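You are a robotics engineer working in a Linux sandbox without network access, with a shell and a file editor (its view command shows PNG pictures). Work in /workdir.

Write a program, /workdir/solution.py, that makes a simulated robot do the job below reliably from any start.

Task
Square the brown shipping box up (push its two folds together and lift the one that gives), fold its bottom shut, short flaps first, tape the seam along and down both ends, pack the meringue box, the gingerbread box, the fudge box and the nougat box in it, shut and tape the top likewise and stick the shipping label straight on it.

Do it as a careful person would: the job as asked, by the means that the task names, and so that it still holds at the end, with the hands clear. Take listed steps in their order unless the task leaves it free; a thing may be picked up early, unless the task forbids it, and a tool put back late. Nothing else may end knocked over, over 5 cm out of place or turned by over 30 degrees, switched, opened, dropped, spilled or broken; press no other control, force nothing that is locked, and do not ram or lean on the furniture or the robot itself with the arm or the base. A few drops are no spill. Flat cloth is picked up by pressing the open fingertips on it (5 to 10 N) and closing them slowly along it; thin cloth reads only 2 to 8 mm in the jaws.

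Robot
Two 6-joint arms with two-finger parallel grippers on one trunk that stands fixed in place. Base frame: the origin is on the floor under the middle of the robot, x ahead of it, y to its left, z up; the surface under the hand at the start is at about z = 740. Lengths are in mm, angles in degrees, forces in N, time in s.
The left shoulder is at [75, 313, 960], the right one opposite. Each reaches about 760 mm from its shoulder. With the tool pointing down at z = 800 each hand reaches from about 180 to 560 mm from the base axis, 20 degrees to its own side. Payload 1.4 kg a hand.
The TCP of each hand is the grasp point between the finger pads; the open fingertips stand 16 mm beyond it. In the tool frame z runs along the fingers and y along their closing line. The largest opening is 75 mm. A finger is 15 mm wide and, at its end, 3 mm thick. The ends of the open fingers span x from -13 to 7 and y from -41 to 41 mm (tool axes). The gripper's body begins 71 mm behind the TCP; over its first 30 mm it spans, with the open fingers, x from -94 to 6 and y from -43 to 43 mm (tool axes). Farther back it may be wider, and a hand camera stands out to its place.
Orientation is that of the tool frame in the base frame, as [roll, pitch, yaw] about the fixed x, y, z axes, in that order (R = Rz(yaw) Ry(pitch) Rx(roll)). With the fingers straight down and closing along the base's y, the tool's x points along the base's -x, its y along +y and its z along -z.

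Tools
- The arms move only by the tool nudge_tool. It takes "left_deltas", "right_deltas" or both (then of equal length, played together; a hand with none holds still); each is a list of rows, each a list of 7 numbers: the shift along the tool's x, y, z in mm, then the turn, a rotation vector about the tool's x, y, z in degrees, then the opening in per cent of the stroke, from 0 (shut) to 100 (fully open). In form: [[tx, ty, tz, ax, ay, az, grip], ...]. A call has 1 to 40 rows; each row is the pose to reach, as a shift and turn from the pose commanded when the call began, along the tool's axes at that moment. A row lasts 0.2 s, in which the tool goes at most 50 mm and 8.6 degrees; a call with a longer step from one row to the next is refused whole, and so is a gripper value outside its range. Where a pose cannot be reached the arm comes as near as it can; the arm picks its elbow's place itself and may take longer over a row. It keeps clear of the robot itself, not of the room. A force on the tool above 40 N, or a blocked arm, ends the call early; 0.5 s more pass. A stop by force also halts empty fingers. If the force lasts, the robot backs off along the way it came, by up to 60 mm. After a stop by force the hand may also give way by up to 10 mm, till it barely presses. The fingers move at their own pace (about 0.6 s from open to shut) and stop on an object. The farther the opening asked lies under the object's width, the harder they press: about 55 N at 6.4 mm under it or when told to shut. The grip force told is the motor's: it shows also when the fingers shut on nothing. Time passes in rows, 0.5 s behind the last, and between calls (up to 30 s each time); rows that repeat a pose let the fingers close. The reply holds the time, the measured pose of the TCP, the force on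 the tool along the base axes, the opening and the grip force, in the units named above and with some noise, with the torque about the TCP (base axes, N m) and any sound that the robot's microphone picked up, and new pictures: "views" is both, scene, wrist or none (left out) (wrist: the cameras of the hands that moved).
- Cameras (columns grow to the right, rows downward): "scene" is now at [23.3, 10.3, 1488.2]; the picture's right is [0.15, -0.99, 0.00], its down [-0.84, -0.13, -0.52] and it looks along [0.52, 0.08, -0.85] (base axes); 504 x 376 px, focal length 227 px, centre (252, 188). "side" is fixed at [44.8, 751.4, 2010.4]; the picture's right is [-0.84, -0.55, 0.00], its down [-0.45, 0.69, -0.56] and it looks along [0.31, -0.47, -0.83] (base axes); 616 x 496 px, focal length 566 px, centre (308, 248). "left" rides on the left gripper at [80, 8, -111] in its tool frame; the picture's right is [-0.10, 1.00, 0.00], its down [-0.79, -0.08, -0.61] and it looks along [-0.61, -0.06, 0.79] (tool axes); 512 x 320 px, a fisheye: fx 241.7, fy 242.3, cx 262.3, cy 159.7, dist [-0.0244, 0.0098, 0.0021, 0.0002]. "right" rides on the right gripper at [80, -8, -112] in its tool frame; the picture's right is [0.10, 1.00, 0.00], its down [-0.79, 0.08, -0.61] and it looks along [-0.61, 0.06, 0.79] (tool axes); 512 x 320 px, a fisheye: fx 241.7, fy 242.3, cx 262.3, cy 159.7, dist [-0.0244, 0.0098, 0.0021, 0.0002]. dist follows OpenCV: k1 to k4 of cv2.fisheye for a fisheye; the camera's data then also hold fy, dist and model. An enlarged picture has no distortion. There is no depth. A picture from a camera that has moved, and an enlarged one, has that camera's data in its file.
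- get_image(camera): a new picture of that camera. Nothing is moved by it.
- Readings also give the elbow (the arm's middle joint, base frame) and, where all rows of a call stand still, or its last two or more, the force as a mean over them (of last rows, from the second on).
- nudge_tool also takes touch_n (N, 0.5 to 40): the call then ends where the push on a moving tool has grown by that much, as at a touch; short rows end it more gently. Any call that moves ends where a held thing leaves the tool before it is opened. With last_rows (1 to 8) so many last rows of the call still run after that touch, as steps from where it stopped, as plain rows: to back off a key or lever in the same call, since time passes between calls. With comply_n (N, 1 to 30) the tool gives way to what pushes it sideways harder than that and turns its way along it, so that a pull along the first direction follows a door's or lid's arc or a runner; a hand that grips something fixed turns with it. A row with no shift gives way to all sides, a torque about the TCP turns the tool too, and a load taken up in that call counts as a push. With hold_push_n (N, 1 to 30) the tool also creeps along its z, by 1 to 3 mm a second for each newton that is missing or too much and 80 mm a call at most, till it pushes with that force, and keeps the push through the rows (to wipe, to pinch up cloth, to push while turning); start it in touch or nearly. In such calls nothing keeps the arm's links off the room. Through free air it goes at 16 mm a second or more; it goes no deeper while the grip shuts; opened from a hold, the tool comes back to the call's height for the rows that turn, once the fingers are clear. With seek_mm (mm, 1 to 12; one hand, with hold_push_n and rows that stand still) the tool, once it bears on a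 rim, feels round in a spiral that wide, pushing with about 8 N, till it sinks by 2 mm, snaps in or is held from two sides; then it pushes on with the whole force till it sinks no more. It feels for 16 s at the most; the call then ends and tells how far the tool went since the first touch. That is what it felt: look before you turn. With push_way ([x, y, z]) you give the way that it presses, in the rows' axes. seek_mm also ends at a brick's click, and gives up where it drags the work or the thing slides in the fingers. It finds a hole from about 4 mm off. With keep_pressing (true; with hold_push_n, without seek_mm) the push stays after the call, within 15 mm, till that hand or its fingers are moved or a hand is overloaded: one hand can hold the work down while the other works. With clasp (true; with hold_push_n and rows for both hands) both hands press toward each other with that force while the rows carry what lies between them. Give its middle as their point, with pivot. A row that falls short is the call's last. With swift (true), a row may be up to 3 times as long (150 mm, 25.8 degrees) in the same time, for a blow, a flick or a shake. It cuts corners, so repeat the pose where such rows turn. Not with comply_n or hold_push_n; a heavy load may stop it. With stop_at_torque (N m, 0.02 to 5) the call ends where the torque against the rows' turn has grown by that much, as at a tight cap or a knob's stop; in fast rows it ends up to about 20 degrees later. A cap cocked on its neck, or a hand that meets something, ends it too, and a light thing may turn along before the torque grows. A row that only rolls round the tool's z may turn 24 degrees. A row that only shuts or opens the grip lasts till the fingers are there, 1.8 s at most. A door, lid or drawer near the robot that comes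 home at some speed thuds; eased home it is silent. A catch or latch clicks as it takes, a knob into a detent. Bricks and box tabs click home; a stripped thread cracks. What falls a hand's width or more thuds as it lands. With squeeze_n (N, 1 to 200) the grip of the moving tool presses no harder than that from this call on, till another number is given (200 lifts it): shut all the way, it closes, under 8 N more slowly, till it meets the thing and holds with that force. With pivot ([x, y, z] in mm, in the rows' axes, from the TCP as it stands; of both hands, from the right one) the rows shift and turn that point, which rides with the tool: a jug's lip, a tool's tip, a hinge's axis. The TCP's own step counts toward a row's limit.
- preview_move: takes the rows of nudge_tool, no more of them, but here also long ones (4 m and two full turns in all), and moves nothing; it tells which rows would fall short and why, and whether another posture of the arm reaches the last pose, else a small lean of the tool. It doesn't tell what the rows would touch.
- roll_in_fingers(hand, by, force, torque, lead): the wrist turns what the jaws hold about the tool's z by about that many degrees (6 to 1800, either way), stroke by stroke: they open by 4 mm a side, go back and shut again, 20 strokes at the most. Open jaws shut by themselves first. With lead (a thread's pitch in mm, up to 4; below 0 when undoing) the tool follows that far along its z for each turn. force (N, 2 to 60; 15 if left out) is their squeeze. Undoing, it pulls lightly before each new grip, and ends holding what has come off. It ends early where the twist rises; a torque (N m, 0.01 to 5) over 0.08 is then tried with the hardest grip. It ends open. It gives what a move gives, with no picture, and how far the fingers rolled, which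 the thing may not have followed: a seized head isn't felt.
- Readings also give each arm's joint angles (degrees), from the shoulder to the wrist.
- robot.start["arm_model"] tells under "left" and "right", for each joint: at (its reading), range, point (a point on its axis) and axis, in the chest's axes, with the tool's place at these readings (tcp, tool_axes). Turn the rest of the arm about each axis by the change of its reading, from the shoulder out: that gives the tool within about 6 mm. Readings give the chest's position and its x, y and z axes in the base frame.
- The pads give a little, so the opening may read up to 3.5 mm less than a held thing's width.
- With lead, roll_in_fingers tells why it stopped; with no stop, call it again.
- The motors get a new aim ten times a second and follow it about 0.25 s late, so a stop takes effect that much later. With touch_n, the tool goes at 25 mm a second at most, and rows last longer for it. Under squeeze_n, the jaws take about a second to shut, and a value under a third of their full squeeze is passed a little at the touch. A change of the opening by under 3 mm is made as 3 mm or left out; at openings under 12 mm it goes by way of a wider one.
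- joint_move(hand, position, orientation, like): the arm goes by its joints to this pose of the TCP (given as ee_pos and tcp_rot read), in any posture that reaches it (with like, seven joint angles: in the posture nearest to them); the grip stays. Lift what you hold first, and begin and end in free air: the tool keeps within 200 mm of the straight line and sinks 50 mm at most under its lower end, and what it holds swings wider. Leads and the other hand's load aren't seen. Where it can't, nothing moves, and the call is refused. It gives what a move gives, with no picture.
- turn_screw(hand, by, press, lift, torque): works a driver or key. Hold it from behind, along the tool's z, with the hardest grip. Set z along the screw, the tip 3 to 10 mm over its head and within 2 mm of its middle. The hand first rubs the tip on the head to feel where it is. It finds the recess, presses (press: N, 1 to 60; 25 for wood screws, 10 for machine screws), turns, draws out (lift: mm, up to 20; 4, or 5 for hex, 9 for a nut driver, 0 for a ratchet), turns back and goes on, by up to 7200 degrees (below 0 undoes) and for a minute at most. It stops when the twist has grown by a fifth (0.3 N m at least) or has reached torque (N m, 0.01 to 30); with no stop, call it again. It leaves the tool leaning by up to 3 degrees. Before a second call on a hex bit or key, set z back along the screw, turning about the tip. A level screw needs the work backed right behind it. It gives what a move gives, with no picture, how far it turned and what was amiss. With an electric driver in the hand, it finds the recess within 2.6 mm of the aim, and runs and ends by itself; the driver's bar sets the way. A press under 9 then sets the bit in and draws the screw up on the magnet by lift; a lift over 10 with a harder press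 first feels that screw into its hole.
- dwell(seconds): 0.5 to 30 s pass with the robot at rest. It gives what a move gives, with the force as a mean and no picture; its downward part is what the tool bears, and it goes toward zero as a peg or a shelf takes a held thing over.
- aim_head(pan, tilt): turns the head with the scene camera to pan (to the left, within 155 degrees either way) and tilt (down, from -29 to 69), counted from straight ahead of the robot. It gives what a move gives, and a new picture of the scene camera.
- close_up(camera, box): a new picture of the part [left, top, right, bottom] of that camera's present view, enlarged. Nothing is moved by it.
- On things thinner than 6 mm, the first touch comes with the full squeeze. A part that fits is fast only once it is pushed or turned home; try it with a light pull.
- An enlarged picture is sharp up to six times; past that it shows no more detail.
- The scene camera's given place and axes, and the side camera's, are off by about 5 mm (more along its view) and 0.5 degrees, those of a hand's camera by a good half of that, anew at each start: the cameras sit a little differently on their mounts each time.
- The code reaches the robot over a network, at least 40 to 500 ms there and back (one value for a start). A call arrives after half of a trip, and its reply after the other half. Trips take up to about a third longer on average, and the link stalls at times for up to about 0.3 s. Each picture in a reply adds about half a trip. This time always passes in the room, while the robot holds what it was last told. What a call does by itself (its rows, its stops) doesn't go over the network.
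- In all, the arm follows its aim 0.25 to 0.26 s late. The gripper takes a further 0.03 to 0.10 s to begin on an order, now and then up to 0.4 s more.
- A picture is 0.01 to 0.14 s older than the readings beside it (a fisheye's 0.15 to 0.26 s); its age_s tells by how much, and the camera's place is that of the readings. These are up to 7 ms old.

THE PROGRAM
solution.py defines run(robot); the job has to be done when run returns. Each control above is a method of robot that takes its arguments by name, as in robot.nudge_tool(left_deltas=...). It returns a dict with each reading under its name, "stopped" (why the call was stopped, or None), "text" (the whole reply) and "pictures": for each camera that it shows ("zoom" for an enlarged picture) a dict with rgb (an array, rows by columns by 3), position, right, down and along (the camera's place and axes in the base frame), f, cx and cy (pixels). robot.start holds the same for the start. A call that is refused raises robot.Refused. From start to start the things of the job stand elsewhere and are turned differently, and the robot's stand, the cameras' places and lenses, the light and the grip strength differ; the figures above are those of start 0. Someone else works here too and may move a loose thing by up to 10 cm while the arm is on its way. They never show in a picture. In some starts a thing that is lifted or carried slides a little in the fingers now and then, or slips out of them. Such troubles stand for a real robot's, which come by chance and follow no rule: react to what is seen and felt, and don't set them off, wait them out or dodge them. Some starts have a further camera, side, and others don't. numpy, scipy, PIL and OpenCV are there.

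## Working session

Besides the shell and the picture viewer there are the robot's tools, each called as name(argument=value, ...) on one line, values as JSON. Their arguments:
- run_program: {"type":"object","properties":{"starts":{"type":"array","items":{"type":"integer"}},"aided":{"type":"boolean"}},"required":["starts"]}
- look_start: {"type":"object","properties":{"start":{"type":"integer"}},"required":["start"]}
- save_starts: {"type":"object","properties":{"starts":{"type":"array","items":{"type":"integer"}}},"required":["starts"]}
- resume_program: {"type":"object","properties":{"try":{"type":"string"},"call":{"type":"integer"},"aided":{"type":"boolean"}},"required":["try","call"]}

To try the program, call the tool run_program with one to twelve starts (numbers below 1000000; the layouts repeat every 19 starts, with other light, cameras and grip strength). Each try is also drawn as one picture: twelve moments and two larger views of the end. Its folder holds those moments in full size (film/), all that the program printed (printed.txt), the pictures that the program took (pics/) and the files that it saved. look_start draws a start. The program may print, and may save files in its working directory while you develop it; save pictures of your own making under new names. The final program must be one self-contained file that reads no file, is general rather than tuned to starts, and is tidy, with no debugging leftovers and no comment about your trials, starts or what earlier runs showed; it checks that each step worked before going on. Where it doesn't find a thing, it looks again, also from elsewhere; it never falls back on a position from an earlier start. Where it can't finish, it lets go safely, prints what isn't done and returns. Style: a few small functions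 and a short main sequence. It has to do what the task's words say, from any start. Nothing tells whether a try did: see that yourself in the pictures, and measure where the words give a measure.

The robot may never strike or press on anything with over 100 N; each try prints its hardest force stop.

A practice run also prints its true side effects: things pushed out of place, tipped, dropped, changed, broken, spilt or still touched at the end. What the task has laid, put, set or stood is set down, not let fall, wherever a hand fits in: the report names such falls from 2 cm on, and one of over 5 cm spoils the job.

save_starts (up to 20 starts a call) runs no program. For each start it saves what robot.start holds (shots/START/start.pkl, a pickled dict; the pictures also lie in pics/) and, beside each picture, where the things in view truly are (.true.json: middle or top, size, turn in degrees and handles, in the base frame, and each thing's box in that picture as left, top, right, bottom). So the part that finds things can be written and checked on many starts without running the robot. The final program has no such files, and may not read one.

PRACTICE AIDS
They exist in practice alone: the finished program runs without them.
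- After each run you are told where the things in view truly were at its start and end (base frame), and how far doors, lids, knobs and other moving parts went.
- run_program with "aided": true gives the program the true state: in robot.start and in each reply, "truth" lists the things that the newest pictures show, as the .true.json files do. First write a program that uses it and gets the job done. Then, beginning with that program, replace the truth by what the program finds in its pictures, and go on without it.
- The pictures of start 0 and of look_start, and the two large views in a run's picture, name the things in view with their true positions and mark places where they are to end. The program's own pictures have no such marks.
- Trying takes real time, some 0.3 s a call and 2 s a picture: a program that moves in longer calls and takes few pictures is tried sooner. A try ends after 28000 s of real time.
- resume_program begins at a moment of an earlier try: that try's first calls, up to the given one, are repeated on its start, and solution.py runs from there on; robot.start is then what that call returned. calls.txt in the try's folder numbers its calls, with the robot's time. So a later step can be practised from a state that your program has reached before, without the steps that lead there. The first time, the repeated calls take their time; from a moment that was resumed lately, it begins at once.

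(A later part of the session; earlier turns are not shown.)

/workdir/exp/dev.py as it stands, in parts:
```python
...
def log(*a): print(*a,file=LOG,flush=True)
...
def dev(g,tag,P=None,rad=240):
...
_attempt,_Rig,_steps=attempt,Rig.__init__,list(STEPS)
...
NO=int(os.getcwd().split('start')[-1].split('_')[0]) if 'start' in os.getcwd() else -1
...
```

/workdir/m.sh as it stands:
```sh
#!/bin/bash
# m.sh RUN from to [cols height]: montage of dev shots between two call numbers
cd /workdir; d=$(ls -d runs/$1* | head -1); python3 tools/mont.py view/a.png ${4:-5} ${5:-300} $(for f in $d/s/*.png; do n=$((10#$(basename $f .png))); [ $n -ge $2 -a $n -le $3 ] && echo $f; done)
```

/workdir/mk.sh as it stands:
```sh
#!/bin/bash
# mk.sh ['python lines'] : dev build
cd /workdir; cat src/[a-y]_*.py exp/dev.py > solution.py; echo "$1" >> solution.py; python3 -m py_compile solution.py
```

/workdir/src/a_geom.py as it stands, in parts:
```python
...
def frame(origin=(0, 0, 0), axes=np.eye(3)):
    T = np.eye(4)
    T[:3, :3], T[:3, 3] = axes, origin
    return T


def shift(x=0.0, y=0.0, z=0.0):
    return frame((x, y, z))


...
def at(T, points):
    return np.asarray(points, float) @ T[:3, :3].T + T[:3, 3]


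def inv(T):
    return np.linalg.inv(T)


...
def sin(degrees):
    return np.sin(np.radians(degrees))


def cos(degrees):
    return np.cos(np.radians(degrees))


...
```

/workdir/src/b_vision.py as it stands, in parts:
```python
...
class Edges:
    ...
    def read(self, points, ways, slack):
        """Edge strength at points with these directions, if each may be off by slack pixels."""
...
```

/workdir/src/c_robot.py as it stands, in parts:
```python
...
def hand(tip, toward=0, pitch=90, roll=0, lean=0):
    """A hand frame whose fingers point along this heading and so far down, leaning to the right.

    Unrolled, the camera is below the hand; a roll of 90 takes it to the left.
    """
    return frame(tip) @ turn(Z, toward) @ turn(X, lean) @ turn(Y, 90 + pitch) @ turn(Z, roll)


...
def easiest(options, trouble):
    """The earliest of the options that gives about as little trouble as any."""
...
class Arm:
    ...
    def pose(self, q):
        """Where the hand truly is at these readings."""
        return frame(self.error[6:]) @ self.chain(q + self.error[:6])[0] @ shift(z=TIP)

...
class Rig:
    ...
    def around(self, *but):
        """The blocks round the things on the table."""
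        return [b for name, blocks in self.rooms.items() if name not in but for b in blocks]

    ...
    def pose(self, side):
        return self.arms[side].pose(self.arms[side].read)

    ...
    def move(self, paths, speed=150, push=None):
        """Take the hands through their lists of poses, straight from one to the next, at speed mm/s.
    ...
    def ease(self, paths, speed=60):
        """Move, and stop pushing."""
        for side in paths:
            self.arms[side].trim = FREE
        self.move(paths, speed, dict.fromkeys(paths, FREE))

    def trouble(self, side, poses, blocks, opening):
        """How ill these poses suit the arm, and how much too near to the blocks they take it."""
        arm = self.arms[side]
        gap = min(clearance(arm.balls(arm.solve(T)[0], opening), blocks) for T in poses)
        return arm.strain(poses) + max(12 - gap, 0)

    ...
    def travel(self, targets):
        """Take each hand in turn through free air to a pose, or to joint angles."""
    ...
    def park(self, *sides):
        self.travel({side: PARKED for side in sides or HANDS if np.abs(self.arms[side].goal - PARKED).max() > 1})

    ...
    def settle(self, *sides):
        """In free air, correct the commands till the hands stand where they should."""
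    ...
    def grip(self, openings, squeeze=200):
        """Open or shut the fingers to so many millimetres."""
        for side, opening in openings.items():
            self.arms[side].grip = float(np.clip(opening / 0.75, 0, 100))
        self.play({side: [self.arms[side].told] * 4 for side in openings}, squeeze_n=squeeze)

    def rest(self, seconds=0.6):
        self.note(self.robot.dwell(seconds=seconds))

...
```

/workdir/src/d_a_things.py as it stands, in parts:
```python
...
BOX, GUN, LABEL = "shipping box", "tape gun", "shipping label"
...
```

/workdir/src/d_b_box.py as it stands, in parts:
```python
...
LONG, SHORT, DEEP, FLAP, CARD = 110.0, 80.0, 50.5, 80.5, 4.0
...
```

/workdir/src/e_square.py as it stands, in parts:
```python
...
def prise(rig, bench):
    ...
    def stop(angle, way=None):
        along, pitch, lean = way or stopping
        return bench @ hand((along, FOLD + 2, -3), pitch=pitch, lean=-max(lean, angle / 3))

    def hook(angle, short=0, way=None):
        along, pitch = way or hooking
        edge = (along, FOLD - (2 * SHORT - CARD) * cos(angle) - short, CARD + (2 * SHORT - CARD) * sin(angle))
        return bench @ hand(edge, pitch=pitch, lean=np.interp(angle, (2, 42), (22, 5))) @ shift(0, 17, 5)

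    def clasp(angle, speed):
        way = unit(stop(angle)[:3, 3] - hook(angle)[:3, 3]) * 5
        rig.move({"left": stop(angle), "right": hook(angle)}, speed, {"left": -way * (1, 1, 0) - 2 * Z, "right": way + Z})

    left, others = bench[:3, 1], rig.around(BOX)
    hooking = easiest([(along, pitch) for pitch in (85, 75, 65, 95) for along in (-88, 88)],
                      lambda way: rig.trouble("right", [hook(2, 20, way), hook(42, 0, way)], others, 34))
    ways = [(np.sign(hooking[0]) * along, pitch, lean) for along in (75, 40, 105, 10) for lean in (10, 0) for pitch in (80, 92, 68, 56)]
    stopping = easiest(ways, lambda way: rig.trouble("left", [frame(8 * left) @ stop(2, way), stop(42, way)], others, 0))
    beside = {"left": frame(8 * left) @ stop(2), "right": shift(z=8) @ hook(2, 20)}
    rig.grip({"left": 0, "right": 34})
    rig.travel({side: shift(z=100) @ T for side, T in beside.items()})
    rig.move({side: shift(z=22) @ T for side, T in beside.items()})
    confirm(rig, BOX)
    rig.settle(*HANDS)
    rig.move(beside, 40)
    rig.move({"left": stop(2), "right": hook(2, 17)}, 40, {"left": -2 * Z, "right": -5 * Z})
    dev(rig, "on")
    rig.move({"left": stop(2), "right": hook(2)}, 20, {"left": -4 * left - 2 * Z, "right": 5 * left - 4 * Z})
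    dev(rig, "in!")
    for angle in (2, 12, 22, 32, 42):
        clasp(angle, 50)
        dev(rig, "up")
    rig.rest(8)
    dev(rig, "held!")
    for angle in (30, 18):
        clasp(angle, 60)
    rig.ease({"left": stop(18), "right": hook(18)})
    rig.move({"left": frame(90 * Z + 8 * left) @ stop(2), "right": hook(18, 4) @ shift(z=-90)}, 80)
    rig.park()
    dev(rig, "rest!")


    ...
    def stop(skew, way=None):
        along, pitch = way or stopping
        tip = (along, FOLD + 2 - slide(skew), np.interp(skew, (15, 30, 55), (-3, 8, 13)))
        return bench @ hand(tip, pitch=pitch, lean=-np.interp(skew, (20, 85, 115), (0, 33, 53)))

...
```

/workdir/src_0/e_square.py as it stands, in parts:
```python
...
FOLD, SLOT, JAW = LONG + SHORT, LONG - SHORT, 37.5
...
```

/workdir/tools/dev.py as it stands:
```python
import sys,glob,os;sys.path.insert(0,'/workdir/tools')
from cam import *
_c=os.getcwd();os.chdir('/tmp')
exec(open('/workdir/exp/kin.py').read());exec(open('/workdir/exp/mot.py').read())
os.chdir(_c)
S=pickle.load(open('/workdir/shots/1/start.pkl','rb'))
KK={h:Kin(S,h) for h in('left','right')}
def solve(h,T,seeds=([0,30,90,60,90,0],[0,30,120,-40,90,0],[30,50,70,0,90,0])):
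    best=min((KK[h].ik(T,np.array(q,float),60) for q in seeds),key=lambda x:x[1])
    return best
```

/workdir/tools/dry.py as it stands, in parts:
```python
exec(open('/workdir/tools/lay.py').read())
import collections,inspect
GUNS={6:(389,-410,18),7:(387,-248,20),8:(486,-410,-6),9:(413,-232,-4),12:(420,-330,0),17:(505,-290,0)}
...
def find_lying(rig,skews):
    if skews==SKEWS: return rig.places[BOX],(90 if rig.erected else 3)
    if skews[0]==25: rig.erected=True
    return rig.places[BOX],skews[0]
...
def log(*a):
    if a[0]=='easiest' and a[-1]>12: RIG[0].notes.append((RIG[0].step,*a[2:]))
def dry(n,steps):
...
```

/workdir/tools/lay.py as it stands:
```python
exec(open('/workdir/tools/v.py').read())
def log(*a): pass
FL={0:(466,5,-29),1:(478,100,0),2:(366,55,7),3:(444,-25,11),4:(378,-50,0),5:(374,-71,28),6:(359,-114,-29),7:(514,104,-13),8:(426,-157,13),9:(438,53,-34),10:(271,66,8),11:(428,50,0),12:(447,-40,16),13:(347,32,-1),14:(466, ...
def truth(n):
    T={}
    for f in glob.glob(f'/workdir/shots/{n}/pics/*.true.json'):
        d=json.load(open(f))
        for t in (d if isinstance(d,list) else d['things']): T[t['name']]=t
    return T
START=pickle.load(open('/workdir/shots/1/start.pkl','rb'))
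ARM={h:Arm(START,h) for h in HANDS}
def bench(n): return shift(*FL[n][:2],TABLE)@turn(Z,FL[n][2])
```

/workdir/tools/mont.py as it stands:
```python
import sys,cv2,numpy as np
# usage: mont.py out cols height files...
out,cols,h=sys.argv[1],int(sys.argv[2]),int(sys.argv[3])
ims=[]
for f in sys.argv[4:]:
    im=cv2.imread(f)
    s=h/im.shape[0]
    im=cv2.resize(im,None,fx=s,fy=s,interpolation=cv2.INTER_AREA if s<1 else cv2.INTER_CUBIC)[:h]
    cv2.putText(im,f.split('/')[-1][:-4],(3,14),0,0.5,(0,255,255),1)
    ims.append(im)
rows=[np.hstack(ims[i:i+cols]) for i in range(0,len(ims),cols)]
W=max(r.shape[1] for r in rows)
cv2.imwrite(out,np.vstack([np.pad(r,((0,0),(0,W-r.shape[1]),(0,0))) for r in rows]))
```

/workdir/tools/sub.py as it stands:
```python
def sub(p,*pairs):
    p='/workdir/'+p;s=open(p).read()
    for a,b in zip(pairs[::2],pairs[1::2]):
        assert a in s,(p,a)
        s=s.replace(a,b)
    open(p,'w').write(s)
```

```bash
cd /workdir; python3 - <<'E'
exec(open('tools/sub.py').read())
sub('src/e_square.py','''        return bench @ hand((along, FOLD + 2, -3), pitch=pitch, lean=-max(lean, angle / 3))
''','''        tip = (along, SLOT + CARD + reach * cos(angle) + 2, -3)
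        return bench @ hand(tip, pitch=pitch, lean=-max(lean, angle / 2.5))
''','''        along, pitch = way or hooking
        edge = (along, FOLD - (2 * SHORT - CARD) * cos(angle) - short, CARD + (2 * SHORT - CARD) * sin(angle))
        return bench @ hand(edge, pitch=pitch, lean=np.interp(angle, (2, 42), (22, 5))) @ shift(0, 17, 5)
''','''        along, pitch, lean = way or hooking
        edge = (along, SLOT + CARD - short, CARD + reach * sin(angle))
        return bench @ hand(edge, pitch=pitch, lean=np.interp(angle, (2, 40), (max(lean, 22), lean))) @ shift(0, 17, 5)
''','''    left, others = bench[:3, 1], rig.around(BOX)
    hooking = easiest([(along, pitch) for pitch in (85, 75, 65, 95) for along in (-88, 88)],
                      lambda way: rig.trouble("right", [hook(2, 20, way), hook(42, 0, way)], others, 34))''',
'''    left, others, reach = bench[:3, 1], rig.around(BOX), 2 * SHORT - CARD
    hooking = easiest([(along, pitch, lean) for lean in (6, 14, 22, 30, 38) for pitch in (85, 75, 65) for along in (-88, 88)],
                      lambda way: rig.trouble("right", [hook(2, 20, way), hook(40, 0, way)], others, 34))''',
'stop(42, way)','stop(40, way)','(2, 12, 22, 32, 42)','(2, 12, 22, 31, 40)',
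'[:3, 3]) * 5\n','[:3, 3]) * (5 - angle / 20)\n',
'frame(90 * Z + 8 * left) @ stop(2)','frame(90 * Z + 8 * left) @ stop(18)')
sub('tools/dry.py',"if a[0]=='easiest' and a[-1]>12","if a[0]=='easiest' and a[-1]>float(os.environ.get('E',12))","import collections,inspect","import collections,inspect,os",
"RIG[0].notes.append((RIG[0].step,*a[2:]))","RIG[0].notes.append('%s %s %.0f'%(RIG[0].step,*a[2:]))")
E
E=-1 python3 tools/dry.py 'range(19)' '[3]' | sed 's/3square //g'
```

```text
0 l-reach -7 erect:91; l-limit 0 erect:91 ['[-88, 85, 6] 0', '[np.int64(-75), 80, 10] 0', '[-38, 85] 1', '[-15, 85, 22] 0']
1  ['[-88, 65, 6] 1', '[np.int64(-10), 80, 0] 10', '[-15, 85] 0', '[-15, 85, 22] 0']
2  ['[-88, 85, 6] 0', '[np.int64(-75), 80, 10] 0', '[-15, 85] 0', '[-38, 85, 22] 0']
3 r-limit 0 erect:98 ['[-88, 85, 6] 0', '[np.int64(-75), 80, 10] 0', '[-15, 85] 0', '[10, 85, 22] 0']
4  ['[-88, 85, 6] 0', '[np.int64(-75), 80, 10] 0', '[-15, 85] 0', '[-15, 85, 22] 0']
5 r-tap 5 erect:80 ['[-88, 85, 6] 0', '[np.int64(-75), 92, 10] 0', '[-15, 85] 0', '[35, 78, 14] 10']
6  ['[-88, 85, 6] 0', '[np.int64(-75), 80, 10] 0', '[-15, 85] 0', '[-15, 85, 22] 0']
7 l-shi 5 erect:80; l-reach -4 erect:91; l-limit 0 erect:91 ['[-88, 75, 22] 4', '[np.int64(-75), 68, 0] 4', '[-15, 85] 4', '[-15, 85, 22] 0']
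8 r-limit 2 erect:98 ['[-88, 85, 6] 0', '[np.int64(-75), 80, 10] 0', '[-15, 85] 0', '[10, 78, 22] 1']
9 l-limit 1 erect:91 ['[-88, 85, 14] 2', '[np.int64(-75), 80, 10] 0', '[-15, 78] 1', '[-15, 85, 22] 0']
10  ['[88, 75, 6] 1', '[np.int64(75), 80, 10] 0', '[10, 85] 0', '[-15, 85, 22] 0']
11  ['[-88, 85, 6] 0', '[np.int64(-75), 80, 10] 0', '[-15, 85] 0', '[-15, 85, 22] 0']
12  ['[-88, 85, 6] 0', '[np.int64(-75), 80, 10] 0', '[-15, 85] 0', '[-38, 54, 22] 4']
13  ['[-88, 85, 6] 0', '[np.int64(-75), 80, 10] 0', '[-15, 85] 0', '[-15, 85, 22] 0']
14 r-tap -1 erect:80 ['[-88, 85, 6] 0', '[np.int64(-75), 80, 10] 0', '[-15, 85] 0', '[35, 70, 14] 15']
15  ['[-88, 85, 6] 0', '[np.int64(-75), 80, 10] 0', '[-38, 85] 1', '[-15, 85, 22] 0']
16 l-reach -3 erect:76; l-shi 2 erect:80 ['[-88, 85, 6] 0', '[np.int64(-105), 68, 10] 4', '[35, 85] 8', '[-15, 85, 22] 0']
17  ['[-88, 85, 6] 0', '[np.int64(-75), 80, 10] 0', '[-15, 85] 0', '[10, 70, 14] 8']
18  ['[-88, 85, 6] 0', '[np.int64(-75), 80, 10] 0', '[-15, 85] 0', '[-15, 85, 22] 0']
```

```bash
cd /workdir; python3 - <<'E'
exec(open('tools/sub.py').read())
sub('src/e_square.py','for along in (75, 40, 105, 10) for lean in (10, 0) for pitch in (80, 92, 68, 56)]','for along in (75, 105, 45) for lean in (10, 0) for pitch in (80, 92, 68, 56)]')
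E
cat > exp/fr.py <<'E'
def friction(rig):
    bench,_=find_lying(rig,(3,));L=bench[:3,1]
    def F(tag):
        rig.rest(.5);log(tag,'tipL',at(inv(bench),rig.pose('left')[:3,3]),'tipR',at(inv(bench),rig.pose('right')[:3,3]),'FL',bench[:3,:3].T@rig.last['left_force'],'FR',bench[:3,:3].T@rig.last['right_force'])
    rig.grip({'left':0,'right':0})
    B=bench@hand((-20,-FOLD-3,2),pitch=80,lean=15)
    rig.travel({'right':shift(z=100)@B});rig.move({'right':B},60);rig.settle('right')
    for name,op,pitch,lean in (('end',0,85,0),('edge',61,58,0),('back',0,80,-40)):
        P=lambda y,z=13: bench@hand((-20,y,z),pitch=pitch,lean=lean)
        rig.grip({'left':op});rig.travel({'left':P(90,70)});rig.move({'left':P(90,35)})
        rig.move({'left':P(50,35)},25);F(name+' free-');rig.move({'left':P(90,35)},25);F(name+' free+')
        rig.move({'left':P(90)},40,{'left':-20*Z});F(name+' pressed')
        for y in (60,30,0,-30): rig.move({'left':P(y)},30);F(name+' drag %d'%y)
        dev(rig,'a!')
        for y in (20,60,90): rig.move({'left':P(y)},30);F(name+' back %d'%y)
        dev(rig,'b!')
        rig.ease({'left':[P(90),P(90,70)]})
    rig.move({'right':shift(z=100)@B});rig.park()
if NO in (1,15): _steps[3]=('friction',friction)
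E
./mk.sh "$(cat exp/fr.py); LAST=3;ALL={'square_up'}" 2>&1 | tail -3; ./mk.sh "$(cat exp/fr.py)
LAST=3;ALL={'square_up'}"
```

```text
(no output)
```

run_program(starts=[1,15,2,7], aided=true)

```text
start 1: the program ran to its end; ended at 636 s after 344 calls; force stops 4, the hardest at 42 N; side effects: none; picture: runs/087_start1/film.png
truly, at the start (base frame, mm): meringue box middle [409.0, 337.0, 761.0], turned -169.0 degrees; brown shipping box inside top [433.0, 180.0, 823.0], turned -90.0 degrees; gingerbread box middle [401.0, 509.0, 757.0], turned -46.0 degrees; fudge box middle [491.0, -370.0, 755.0], turned 93.0 degrees; nougat box middle [379.0, -408.0, 754.0], turned 130.0 degrees; shipping label middle [583.0, 400.0, 815.0], turned -90.0 degrees; short toadstool stem middle [448.0, -570.0, 777.0], turned -90.0 degrees; tall toadstool stem middle [498.0, -620.0, 788.0], turned -90.0 degrees; chocolate fir middle [548.0, -570.0, 795.0], turned -90.0 degrees; red tape gun middle [486.0, -204.0, 769.0], turned -2.0 degrees; short toadstool stem middle [448.0, -670.0, 777.0], turned -90.0 degrees; chocolate fir middle [548.0, -620.0, 795.0], turned -90.0 degrees; cake pillar middle [598.0, -570.0, 801.0], turned -90.0 degrees; drying block middle [523.0, -645.0, 754.0], turned -90.0 degrees; chocolate fir middle [548.0, -670.0, 795.0], turned -90.0 degrees; cake pillar middle [598.0, -620.0, 801.0], turned -90.0 degrees
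truly, at the end (base frame, mm): meringue box middle [409.0, 337.0, 761.0], turned -169.0 degrees; brown shipping box inside top [428.0, 136.0, 823.0], turned -81.0 degrees; gingerbread box middle [401.0, 509.0, 757.0], turned -46.0 degrees; fudge box middle [491.0, -370.0, 755.0], turned 93.0 degrees; nougat box middle [379.0, -408.0, 754.0], turned 130.0 degrees; shipping label middle [583.0, 400.0, 815.0], turned -90.0 degrees; short toadstool stem middle [448.0, -570.0, 777.0], turned -90.0 degrees; short toadstool stem middle [448.0, -670.0, 777.0], turned -90.0 degrees; tall toadstool stem middle [498.0, -620.0, 788.0], turned -90.0 degrees; chocolate fir middle [548.0, -570.0, 795.0], turned -90.0 degrees; chocolate fir middle [548.0, -620.0, 795.0], turned -90.0 degrees; drying block middle [523.0, -645.0, 754.0], turned -90.0 degrees; chocolate fir middle [548.0, -670.0, 795.0], turned -90.0 degrees; cake pillar middle [598.0, -570.0, 801.0], turned -90.0 degrees; cake pillar middle [598.0, -620.0, 801.0], turned -90.0 degrees; brown shipping box left bottom flap middle [381.0, 160.0, 748.0], turned to -0.0 degrees (shut 90.0, open 0.0)
truly, parts that move: brown shipping box left bottom flap turns from 90 (shut) to 0 (open) degrees: 0 at the start, -0.1 to 0 on the way, -0 at the end; brown shipping box front bottom flap turns from 90 (shut) to 0 (open) degrees: 0 at the start, 0 to 0.3 on the way, 0.2 at the end; brown shipping box right wall turns from 90 (shut) to 0 (open) degrees: 2 at the start, 2 to 2 on the way, 2 at the end; brown shipping box right bottom flap turns from 90 (shut) to 0 (open) degrees: -0 at the start, -0 to 0.1 on the way, 0.1 at the end; brown shipping box back wall turns from 90 (shut) to 0 (open) degrees: 178 at the start, 178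 to 178 on the way, 178 at the end; brown shipping box back bottom flap turns from 90 (shut) to 0 (open) degrees: 0 at the start, 0 to 0.1 on the way, 0.1 at the end; brown shipping box right top flap turns from 90 (shut) to 0 (open) degrees: -0 at the start, -0 to -0 on the way, 0 at the end; brown shipping box back top flap turns from 90 (shut) to 0 (open) degrees: 0 at the start, 0 to 0.1 on the way, 0.1 at the end
Stopped, because stopped in row 3 (left hand): the force on the tool passed its limit at 42 N (the readings are from after the stop); the commanded pose is now the measured one. Not done: friction

start 15: the program ran to its end; ended at 536 s after 336 calls; force stops 4, the hardest at 42 N; side effects: none; picture: runs/087_start15/film.png
truly, at the start (base frame, mm): brown shipping box middle [428.0, 130.0, 742.0], turned -90.0 degrees; meringue box middle [403.0, 489.0, 761.0], turned 167.0 degrees; brown shipping box inside top [383.0, 130.0, 823.0], turned -90.0 degrees; gingerbread box middle [440.0, 320.0, 757.0], turned 117.0 degrees; fudge box middle [385.0, -425.0, 755.0], turned 8.0 degrees; nougat box middle [541.0, -395.0, 754.0], turned 132.0 degrees; shipping label middle [533.0, 350.0, 815.0], turned -90.0 degrees; brown shipping box left bottom flap middle [341.0, 160.0, 748.0], turned to 0.0 degrees (shut 90.0, open 0.0); brown shipping box front bottom flap middle [337.0, 130.0, 742.0], turned to 0.0 degrees (shut 90.0, open 0.0); brown shipping box left wall middle [428.0, 160.0, 748.0], turned to 2.0 degrees (shut 90.0, open 0.0); brown shipping box left top flap middle [516.0, 160.0, 748.0], turned to 0.0 degrees (shut 90.0, open 0.0); short toadstool stem middle [398.0, -620.0, 777.0], turned -90.0 degrees; red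 tape gun middle [436.0, -254.0, 769.0], turned -2.0 degrees; brown shipping box front top flap middle [519.0, 130.0, 742.0], turned to 0.0 degrees (shut 90.0, open 0.0); label feeder middle [559.0, 350.0, 777.0], turned -90.0 degrees; brown shipping box back bottom flap middle [337.0, -30.0, 751.0], turned to 0.0 degrees (shut 90.0, open 0.0)
truly, at the end (base frame, mm): brown shipping box middle [428.0, 114.0, 742.0], turned -85.0 degrees; meringue box middle [403.0, 489.0, 761.0], turned 167.0 degrees; brown shipping box inside top [384.0, 110.0, 823.0], turned -85.0 degrees; gingerbread box middle [440.0, 320.0, 757.0], turned 117.0 degrees; fudge box middle [385.0, -425.0, 755.0], turned 8.0 degrees; nougat box middle [541.0, -395.0, 754.0], turned 132.0 degrees; shipping label middle [533.0, 350.0, 815.0], turned -90.0 degrees; short toadstool stem middle [398.0, -620.0, 777.0], turned -90.0 degrees; tall toadstool stem middle [448.0, -670.0, 788.0], turned -90.0 degrees; chocolate fir middle [498.0, -620.0, 795.0], turned -90.0 degrees; short toadstool stem middle [398.0, -720.0, 777.0], turned -90.0 degrees; chocolate fir middle [498.0, -670.0, 795.0], turned -90.0 degrees; cake pillar middle [548.0, -620.0, 801.0], turned -90.0 degrees; red tape gun middle [437.0, -260.0, 769.0], turned -3.0 degrees; drying block middle [473.0, -695.0, 754.0], turned -90.0 degrees; chocolate fir middle [498.0, -720.0, 795.0], turned -90.0 degrees
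truly, parts that move: brown shipping box left bottom flap turns from 90 (shut) to 0 (open) degrees: 0 at the start, 0 to 0.1 on the way, 0 at the end; brown shipping box front bottom flap turns from 90 (shut) to 0 (open) degrees: 0 at the start, 0 to 0.2 on the way, 0.2 at the end; brown shipping box left wall turns from 90 (shut) to 0 (open) degrees: 2 at the start, 2 to 2 on the way, 2 at the end; brown shipping box left top flap turns from 90 (shut) to 0 (open) degrees: 0 at the start, 0 to 0.1 on the way, 0.1 at the end; brown shipping box front top flap turns from 90 (shut) to 0 (open) degrees: 0 at the start, 0 to 0.1 on the way, 0.1 at the end; brown shipping box back bottom flap turns from 90 (shut) to 0 (open) degrees: 0 at the start, 0 to 0.1 on the way, 0.1 at the end; brown shipping box right wall turns from 90 (shut) to 0 (open) degrees: 2 at the start, 2 to 2 on the way, 2 at the end; brown shipping box right bottom flap turns from 90 (shut) to 0 (open) degrees: -0 at the start, -0 to 0.1 on the way, 0.1 at the end
Stopped, because stopped in row 4 (left hand): the force on the tool passed its limit at 42 N (the readings are from after the stop); the commanded pose is now the measured one. Not done: friction

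start 2: the program ran to its end; ended at 578 s after 355 calls; force stops 0; side effects: none; picture: runs/087_start2/film.png
truly, at the start (base frame, mm): meringue box middle [299.0, 331.0, 761.0], turned 21.0 degrees; brown shipping box inside top [312.0, 129.0, 823.0], turned -83.0 degrees; gingerbread box middle [307.0, 452.0, 757.0], turned -174.0 degrees; fudge box middle [294.0, -393.0, 755.0], turned -6.0 degrees; nougat box middle [421.0, -422.0, 754.0], turned -126.0 degrees; shipping label middle [443.0, 361.0, 815.0], turned -109.0 degrees; label feeder middle [467.0, 353.0, 777.0], turned -109.0 degrees; brown shipping box left wall middle [352.0, 164.0, 748.0], turned to 2.0 degrees (shut 90.0, open 0.0); brown shipping box left top flap middle [439.0, 174.0, 748.0], turned to 0.0 degrees (shut 90.0, open 0.0); brown shipping box left bottom flap middle [266.0, 154.0, 748.0], turned to 0.0 degrees (shut 90.0, open 0.0); red tape gun middle [415.0, -233.0, 769.0], turned -13.0 degrees; short toadstool stem middle [348.0, -620.0, 777.0], turned -90.0 degrees; brown shipping box front top flap middle [447.0, 145.0, 742.0], turned to 0.0 degrees (shut 90.0, open 0.0); brown shipping box front bottom flap middle [265.0, 124.0, 742.0], turned to 0.0 degrees (shut 90.0, open 0.0); chocolate fir middle [448.0, -620.0, 795.0], turned -90.0 degrees; tall toadstool stem middle [398.0, -670.0, 788.0], turned -90.0 degrees
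truly, at the end (base frame, mm): brown shipping box middle [350.0, 133.0, 742.0], turned -83.0 degrees; meringue box middle [299.0, 331.0, 761.0], turned 21.0 degrees; brown shipping box inside top [305.0, 127.0, 824.0], turned -83.0 degrees; gingerbread box middle [307.0, 452.0, 757.0], turned -174.0 degrees; fudge box middle [294.0, -393.0, 755.0], turned -6.0 degrees; nougat box middle [421.0, -422.0, 754.0], turned -126.0 degrees; shipping label middle [443.0, 361.0, 815.0], turned -109.0 degrees; short toadstool stem middle [348.0, -620.0, 777.0], turned -90.0 degrees; chocolate fir middle [448.0, -620.0, 795.0], turned -90.0 degrees; tall toadstool stem middle [398.0, -670.0, 788.0], turned -90.0 degrees; label feeder middle [467.0, 353.0, 777.0], turned -109.0 degrees; chocolate fir middle [448.0, -670.0, 795.0], turned -90.0 degrees; short toadstool stem middle [348.0, -720.0, 777.0], turned -90.0 degrees; cake pillar middle [498.0, -620.0, 801.0], turned -90.0 degrees; cake pillar middle [498.0, -670.0, 801.0], turned -90.0 degrees; drying block middle [423.0, -695.0, 754.0], turned -90.0 degrees
truly, parts that move: brown shipping box left wall turns from 90 (shut) to 0 (open) degrees: 2 at the start, 2 to 2 on the way, 2 at the end; brown shipping box left top flap turns from 90 (shut) to 0 (open) degrees: 0 at the start, 0 to 0.2 on the way, 0.2 at the end; brown shipping box left bottom flap turns from 90 (shut) to 0 (open) degrees: 0 at the start, 0 to 0.2 on the way, 0.2 at the end; brown shipping box front top flap turns from 90 (shut) to 0 (open) degrees: 0 at the start, 0 to 0 on the way, -0 at the end; brown shipping box front bottom flap turns from 90 (shut) to 0 (open) degrees: 0 at the start, 0 to 0 on the way, -0 at the end; brown shipping box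 back bottom flap turns from 90 (shut) to 0 (open) degrees: 0 at the start, 0 to 0.5 on the way, 0.5 at the end; brown shipping box back wall turns from 90 (shut) to 0 (open) degrees: 178 at the start, 178 to 178 on the way, 178 at the end; brown shipping box right bottom flap turns from 90 (shut) to 0 (open) degrees: -0 at the start, -0.1 to 0.1 on the way, -0.1 at the end
Stopped, because the folds don't give. Not done: square the box up

start 7: the program ran to its end; ended at 630 s after 333 calls; force stops 0; side effects: none; picture: runs/087_start7/film.png
truly, at the start (base frame, mm): brown shipping box middle [532.0, 182.0, 742.0], turned -103.0 degrees; meringue box middle [358.0, 310.0, 761.0], turned -98.0 degrees; brown shipping box inside top [488.0, 192.0, 823.0], turned -103.0 degrees; gingerbread box middle [444.0, 474.0, 757.0], turned 68.0 degrees; fudge box middle [325.0, -419.0, 755.0], turned 121.0 degrees; nougat box middle [454.0, -434.0, 754.0], turned 166.0 degrees; shipping label middle [564.0, 388.0, 815.0], turned -98.0 degrees; brown shipping box left bottom flap middle [453.0, 231.0, 748.0], turned to 0.0 degrees (shut 90.0, open 0.0); brown shipping box front bottom flap middle [442.0, 202.0, 742.0], turned to 0.0 degrees (shut 90.0, open 0.0); short toadstool stem middle [398.0, -620.0, 777.0], turned -90.0 degrees; brown shipping box back bottom flap middle [408.0, 46.0, 751.0], turned to 0.0 degrees (shut 90.0, open 0.0); brown shipping box left wall middle [538.0, 212.0, 748.0], turned to 2.0 degrees (shut 90.0, open 0.0); brown shipping box right bottom flap middle [405.0, 16.0, 745.0], turned to -0.0 degrees (shut 90.0, open 0.0); chocolate fir middle [498.0, -620.0, 795.0], turned -90.0 degrees; tall toadstool stem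 middle [448.0, -670.0, 788.0], turned -90.0 degrees; brown shipping box back wall middle [497.0, 26.0, 751.0], turned to 178.0 degrees (shut 90.0, open 0.0)
truly, at the end (base frame, mm): brown shipping box middle [535.0, 48.0, 742.0], turned -89.0 degrees; meringue box middle [358.0, 310.0, 761.0], turned -98.0 degrees; brown shipping box inside top [491.0, 47.0, 823.0], turned -89.0 degrees; gingerbread box middle [444.0, 474.0, 757.0], turned 68.0 degrees; fudge box middle [325.0, -419.0, 755.0], turned 121.0 degrees; nougat box middle [454.0, -434.0, 754.0], turned 166.0 degrees; shipping label middle [564.0, 388.0, 815.0], turned -98.0 degrees; short toadstool stem middle [398.0, -620.0, 777.0], turned -90.0 degrees; tall toadstool stem middle [448.0, -670.0, 788.0], turned -90.0 degrees; chocolate fir middle [498.0, -620.0, 795.0], turned -90.0 degrees; short toadstool stem middle [398.0, -720.0, 777.0], turned -90.0 degrees; chocolate fir middle [498.0, -670.0, 795.0], turned -90.0 degrees; red tape gun middle [460.0, -291.0, 769.0], turned 8.0 degrees; cake pillar middle [548.0, -620.0, 801.0], turned -90.0 degrees; drying block middle [473.0, -695.0, 754.0], turned -90.0 degrees; chocolate fir middle [498.0, -720.0, 795.0], turned -90.0 degrees
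truly, parts that move: brown shipping box left bottom flap turns from 90 (shut) to 0 (open) degrees: 0 at the start, 0 to 0.4 on the way, 0.4 at the end; brown shipping box front bottom flap turns from 90 (shut) to 0 (open) degrees: 0 at the start, 0 to 0 on the way, -0 at the end; brown shipping box back bottom flap turns from 90 (shut) to 0 (open) degrees: 0 at the start, 0 to 0.5 on the way, 0.5 at the end; brown shipping box left wall turns from 90 (shut) to 0 (open) degrees: 2 at the start, 2 to 2.1 on the way, 2 at the end; brown shipping box right bottom flap turns from 90 (shut) to 0 (open) degrees: -0 at the start, -0.1 to -0 on the way, -0.1 at the end; brown shipping box back wall turns from 90 (shut) to 0 (open) degrees: 178 at the start, 177.9 to 178 on the way, 178 at the end; brown shipping box right wall turns from 90 (shut) to 0 (open) degrees: 2 at the start, 2 to 2.1 on the way, 2 at the end; brown shipping box back top flap turns from 90 (shut) to 0 (open) degrees: 0 at the start, 0 to 0.2 on the way, 0.2 at the end
Stopped, because the folds don't give. Not done: square the box up
```

```bash
cd /workdir; sed -n 11,40p runs/087_start2/log.txt | cut -c1-200; echo; sed -n 11,60p runs/087_start15/log.txt | cut -c1-160; ./m.sh 087_start2 20 75 5 330
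```

```text
== 1 calibrate call 16 t=6 14:48
== 2 calibrate call 16 t=6 14:48
== 3 square_up call 16 t=6 14:48
search 3 [360.5  54.3 740. ] 6.2 0.48
easiest 0 [-88, 85, 6] 0.0
easiest 0 [np.int64(-75), 80, 10] 0.0
STOP None ["left hand out of reach, approached as far as the arm can: row 3 (row 3: the arm would meet the robot's body; short by 4.0 mm and 0.0 degrees)"]
confirm shipping box [0.4 0.2 0. ] 0.0 0.59
STOP None ["left hand out of reach, approached as far as the arm can: row 1 (row 1: the arm would meet the robot's body; short by 7.0 mm and 1.0 degrees)"]
STOP None ["left hand out of reach, approached as far as the arm can: row 1 (row 1: the arm would meet the robot's body; short by 9.0 mm and 1.0 degrees)"]
#34 on | bw=178 lw=2 rw=2 | in [312.0, 129.0, 823.0] -83.0 | tips [254.7 245.5 759.2] [264.4  72.5 766.8] | F [-1  0  1] [0 0 0]
STOP None ["left hand out of reach, approached as far as the arm can: row 1 (row 1: the arm would meet the robot's body; short by 5.0 mm and 0.0 degrees)"]
#38 in! | bw=178 lw=2 rw=2 | in [312.0, 129.0, 823.0] -83.0 | tips [254.6 245.2 759.2] [266.8  77.1 767.3] | F [-1  0  1] [1 0 1]
STOP None ["left hand out of reach, approached as far as the arm can: row 1 (row 1: the arm would meet the robot's body; short by 9.0 mm and 0.0 degrees)"]
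#42 up | bw=178 lw=2 rw=2 | in [312.0, 129.0, 823.0] -83.0 | tips [255.1 245.1 759.2] [272.1  90.3 772.5] | F [ 0  0 -1] [ 0 -2  1]
STOP None ["left hand out of reach, approached as far as the arm can: row 1 (row 1: the arm would meet the robot's body; short by 9.0 mm and 0.0 degrees)"]
#46 up | bw=178 lw=2 rw=2 | in [312.0, 129.0, 823.0] -83.0 | tips [255.1 245.1 759.2] [275.8  98.6 781. ] | F [-1  0  0] [0 0 0]
STOP None ["left hand out of reach, approached as far as the arm can: row 1 (row 1: the arm would meet the robot's body; short by 7.0 mm and 0.0 degrees)"]
#50 up | bw=178 lw=2 rw=2 | in [312.0, 129.0, 823.0] -83.0 | tips [254.3 245.1 758.9] [275.9  99.7 784.5] | F [0 0 0] [-1 -2  0]
STOP None ["left hand out of reach, approached as far as the arm can: row 1 (row 1: the arm would meet the robot's body; short by 7.0 mm and 1.0 degrees)"]
#54 up | bw=178 lw=2 rw=2 | in [312.0, 129.0, 823.0] -83.0 | tips [254.9 245.1 758.3] [278.8  99.2 790.8] | F [ 1  0 -1] [ 1  1 -1]
STOP None ["left hand out of reach, approached as far as the arm can: row 1 (row 1: the arm would meet the robot's body; short by 8.0 mm and 1.0 degrees)"]
#58 up | bw=178 lw=2 rw=2 | in [312.0, 129.0, 823.0] -83.0 | tips [255.1 244.4 758.3] [278.9  97.7 796.1] | F [-1  1  0] [0 0 0]
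#60 held! | bw=178 lw=2 rw=2 | in [312.0, 129.0, 823.0] -83.0 | tips [255.1 244.  758.3] [279.6  97.3 796.1] | F [1 1 0] [0 0 0]
STOP None ["left hand out of reach, approached as far as the arm can: row 1 (row 1: the arm would meet the robot's body; short by 12.0 mm and 2.0 degrees)"]
STOP None ["left hand out of reach, approached as far as the arm can: row 1 (row 1: the arm would meet the robot's body; short by 11.0 mm and 1.0 degrees)"]
STOP None ["left hand out of reach, approached as far as the arm can: row 1 (row 1: the arm would meet the robot's body; short by 10.0 mm and 1.0 degrees)"]
#73 rest! |  | in [312.0, 129.0, 823.0] -83.0 | tips [260.1 477.9 999. ] [ 259.8 -491.5  999.2] | F [-3 -5 -3] [ 5 -4  4]
search 3 [360.6  54.3 740. ] 6.3 0.48
easiest 0 [-15, 85] 0.0

== 1 calibrate call 16 t=5 14:48
== 2 calibrate call 16 t=5 14:48
== 3 friction call 16 t=5 14:48
search 3 [424.1  57.6 740. ] -0.2 0.48
end free- tipL [-20.1  52.3  37. ] tipR [ -20.2 -194.1    1.5] FL [-8.8  5.9  0.7] FR [-4.9 -1.7  1.9]
end free+ tipL [-23.8  90.8  28.4] tipR [ -19.5 -193.9    1.8] FL [ 8.7 -5.6 -2. ] FR [-4.4 -0.9  3.7]
end pressed tipL [-31.1  94.3   7.9] tipR [ -19.1 -194.1    2.1] FL [ 1.7 -0.8 22.3] FR [-4.6 -1.8  2.4]
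end drag 60 tipL [-32.2  90.    8.4] tipR [ -19.1 -194.1    2.1] FL [-4.   6.6 20.8] FR [-4.6 -1.2  2.5]
end drag 30 tipL [-32.4  88.5   8.6] tipR [ -19.5 -194.2    1.4] FL [-3.5 10.2 19.8] FR [-3.7 -1.3  2.4]
end drag 0 tipL [-35.   80.3   8.3] tipR [ -20.9 -200.4   -0.1] FL [-2.9 12.8 20. ] FR [-3.5 -1.8  2.4]
end drag -30 tipL [-38.5  70.9   8.6] tipR [ -21.3 -207.1   -1.2] FL [-2.8 15.4 18.9] FR [-2.3 -2.9  3.6]
#42 a! | bw=178 lw=2 rw=2 | in [375.0, 114.0, 823.0] -88.0 | tips [385.9 128.6 748.6] [ 401.9 -149.5  738.8] | F [-3 15 19] [-2 -3  4]
end back 20 tipL [-37.8  73.7   8.6] tipR [ -21.3 -207.1   -1.2] FL [ 7.  -0.3 18.1] FR [-2.6 -2.8  2.8]
end back 60 tipL [-36.7  77.2   9. ] tipR [ -21.3 -207.1   -1.2] FL [ 4.8 -3.2 18. ] FR [-2.7 -3.1  1.9]
end back 90 tipL [-36.2  80.2   8.4] tipR [ -21.  -207.    -1.5] FL [ 4.5 -5.9 16.6] FR [-2.4 -2.6  3.1]
#49 b! | bw=178 lw=2 rw=2 | in [375.0, 114.0, 823.0] -88.0 | tips [388.2 137.9 748.4] [ 402.3 -149.4  738.5] | F [ 4 -6 17] [-2 -3  3]
edge free- tipL [-19.1  51.6  35.3] tipR [ -22.4 -203.2   -0.7] FL [-4.8  6.2  2.1] FR [-1.3 -0.9  3.3]
edge free+ tipL [-23.2  89.8  30.7] tipR [ -22.7 -203.3   -1.4] FL [ 5.8 -6.2 -3.5] FR [-1.9 -2.   2.9]
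edge pressed tipL [-43.3  97.4   7.2] tipR [ -22.7 -203.3   -1.4] FL [-3.5  2.2 29.8] FR [-2.3 -2.1  1.5]
edge drag 60 tipL [-43.6  92.9  10.9] tipR [ -22.7 -203.3   -1.4] FL [-6.7 10.8 31.9] FR [-1.2 -2.7  1.3]
edge drag 30 tipL [-43.9  90.6  14.3] tipR [ -22.7 -203.3   -1.4] FL [-5.9 12.5 34.8] FR [-1.9 -2.5  2.6]
edge drag 0 tipL [-43.7  87.5  17.5] tipR [ -22.7 -203.3   -1.4] FL [-3.8 14.9 33.8] FR [-1.4 -2.6  1.3]
edge drag -30 tipL [-43.   84.1  21. ] tipR [ -22.5 -203.9   -1.4] FL [-2.4 15.7 32.3] FR [-1.9 -2.3  2.4]
#68 a! | bw=178 lw=2 rw=2 | in [377.0, 118.0, 823.0] -88.0 | tips [381.3 141.8 761. ] [ 400.8 -146.3  738.6] | F [-2 16 32] [-2 -2  2]
edge back 20 tipL [-42.3  88.3  19.3] tipR [ -22.8 -204.    -2. ] FL [-2.3  3.4 31. ] FR [-0.8 -2.   1.6]
edge back 60 tipL [-42.2  92.4  12.7] tipR [ -22.1 -203.8   -1.6] FL [-3.3  2.5 29. ] FR [-2.8 -3.1  2.4]
edge back 90 tipL [-40.3  95.8  11.1] tipR [ -22.1 -203.9   -1.7] FL [-4.1  0.5 25.6] FR [-1.4 -1.9  2. ]
#75 b! | bw=178 lw=2 rw=2 | in [377.0, 118.0, 823.0] -88.0 | tips [384.1 153.6 751.1] [ 401.1 -146.2  738.3] | F [-4  0 26] [-1 -2  2]
back free- tipL [-19.8  51.3  36.2] tipR [ -22.5 -202.9   -1.6] FL [-6.2  2.6  2.1] FR [-2.  -0.9  1.8]
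back free+ tipL [-19.9  89.5  34.1] tipR [ -22.5 -202.9   -1.6] FL [ 4.9 -1.2 -2.8] FR [-1.5 -0.9  1.1]
back pressed tipL [-35.2  93.7   8. ] tipR [ -22.9 -203.1   -2.2] FL [-0.2  3.  24.1] FR [-0.8 -1.2  1.4]
back drag 60 tipL [-35.4  90.5   7.7] tipR [ -22.5 -204.    -2.4] FL [-4.1 18.6 29.6] FR [-1.6 -2.4  2.8]
STOP stopped in row 6 (left hand): the force on the tool passed its limit at 41 N (the readings are from after the stop); the commanded pose is now the measured
MISS friction stopped in row 6 (left hand): the force on the tool passed its limit at 41 N (the readings are from after the stop); the commanded pose is now the
#90 miss! | bw=178 lw=2 rw=2 | in [380.0, 110.0, 823.0] -89.0 | tips [392.8 141.  751.8] [ 401.9 -154.7  736.4] | F [0 1 1] [0 0 0]
search 3 [422.9  46.7 740. ] 0.8 0.47
end free- tipL [-19.2  51.8  37.9] tipR [ -18.3 -191.5    1.9] FL [-7.5  6.7  1.2] FR [-7.2 -1.8  2.9]
end free+ tipL [-24.5  89.9  28.7] tipR [ -18.3 -191.5    1.9] FL [ 8.6 -5.1 -3.6] FR [-6.  -2.   2.4]
end pressed tipL [-31.3  94.1   8.2] tipR [ -17.6 -191.3    1.7] FL [-0.7 -1.  20.9] FR [-6.  -2.2  2.6]
end drag 60 tipL [-33.2  90.4   8.3] tipR [ -17.6 -191.3    1.7] FL [-4.7  6.8 20.3] FR [-6.6 -2.3  2.3]
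end drag 30 tipL [-33.   88.2   8.7] tipR [ -16.9 -191.1    2. ] FL [-3.7 10.6 18.9] FR [-5.8 -2.4  2.5]
end drag 0 tipL [-33.6  86.1   8.6] tipR [ -16.8 -191.4    1.9] FL [-2.5 14.5 19.8] FR [-6.  -1.7  3.2]
end drag -30 tipL [-37.6  78.    8.2] tipR [ -14.2 -198.4    0.9] FL [-1.6 18.1 20.4] FR [-3.2 -4.5  3. ]
#122 a! | bw=178 lw=2 rw=2 | in [378.0, 112.0, 823.0] -88.0 | tips [384.2 124.2 748.2] [ 411.4 -151.8  740.9] | F [-2 18 20] [-3 -4  3]
end back 20 tipL [-37.   80.7   8.9] tipR [ -14.6 -198.5    0.2] FL [ 7.  -0.2 18.4] FR [-3.5 -3.4  3. ]
end back 60 tipL [-36.   83.7   8.8] tipR [ -14.6 -198.5    0.2] FL [ 4.9 -2.2 18.3] FR [-2.5 -4.1  2.7]
end back 90 tipL [-35.   86.5   9.1] tipR [ -13.9 -198.3    0.6] FL [ 4.3 -4.3 17.7] FR [-3.2 -3.3  2.1]
#129 b! | bw=178 lw=2 rw=2 | in [377.0, 111.0, 823.0] -88.0 | tips [386.8 132.8 749.1] [ 411.8 -151.7  740.6] | F [ 4 -4 18] [-3 -3  2]
edge free- tipL [-20.2  51.2  35.6] tipR [ -14.8 -194.2    0.7] FL [-5.1  7.5  2. ] FR [-2.1 -1.3  2.3]
edge free+ tipL [-22.8  89.5  30.3] tipR [ -13.7 -193.6    1.2] FL [ 6.  -6.4 -3.9] FR [-2.5 -1.9  1.1]
```

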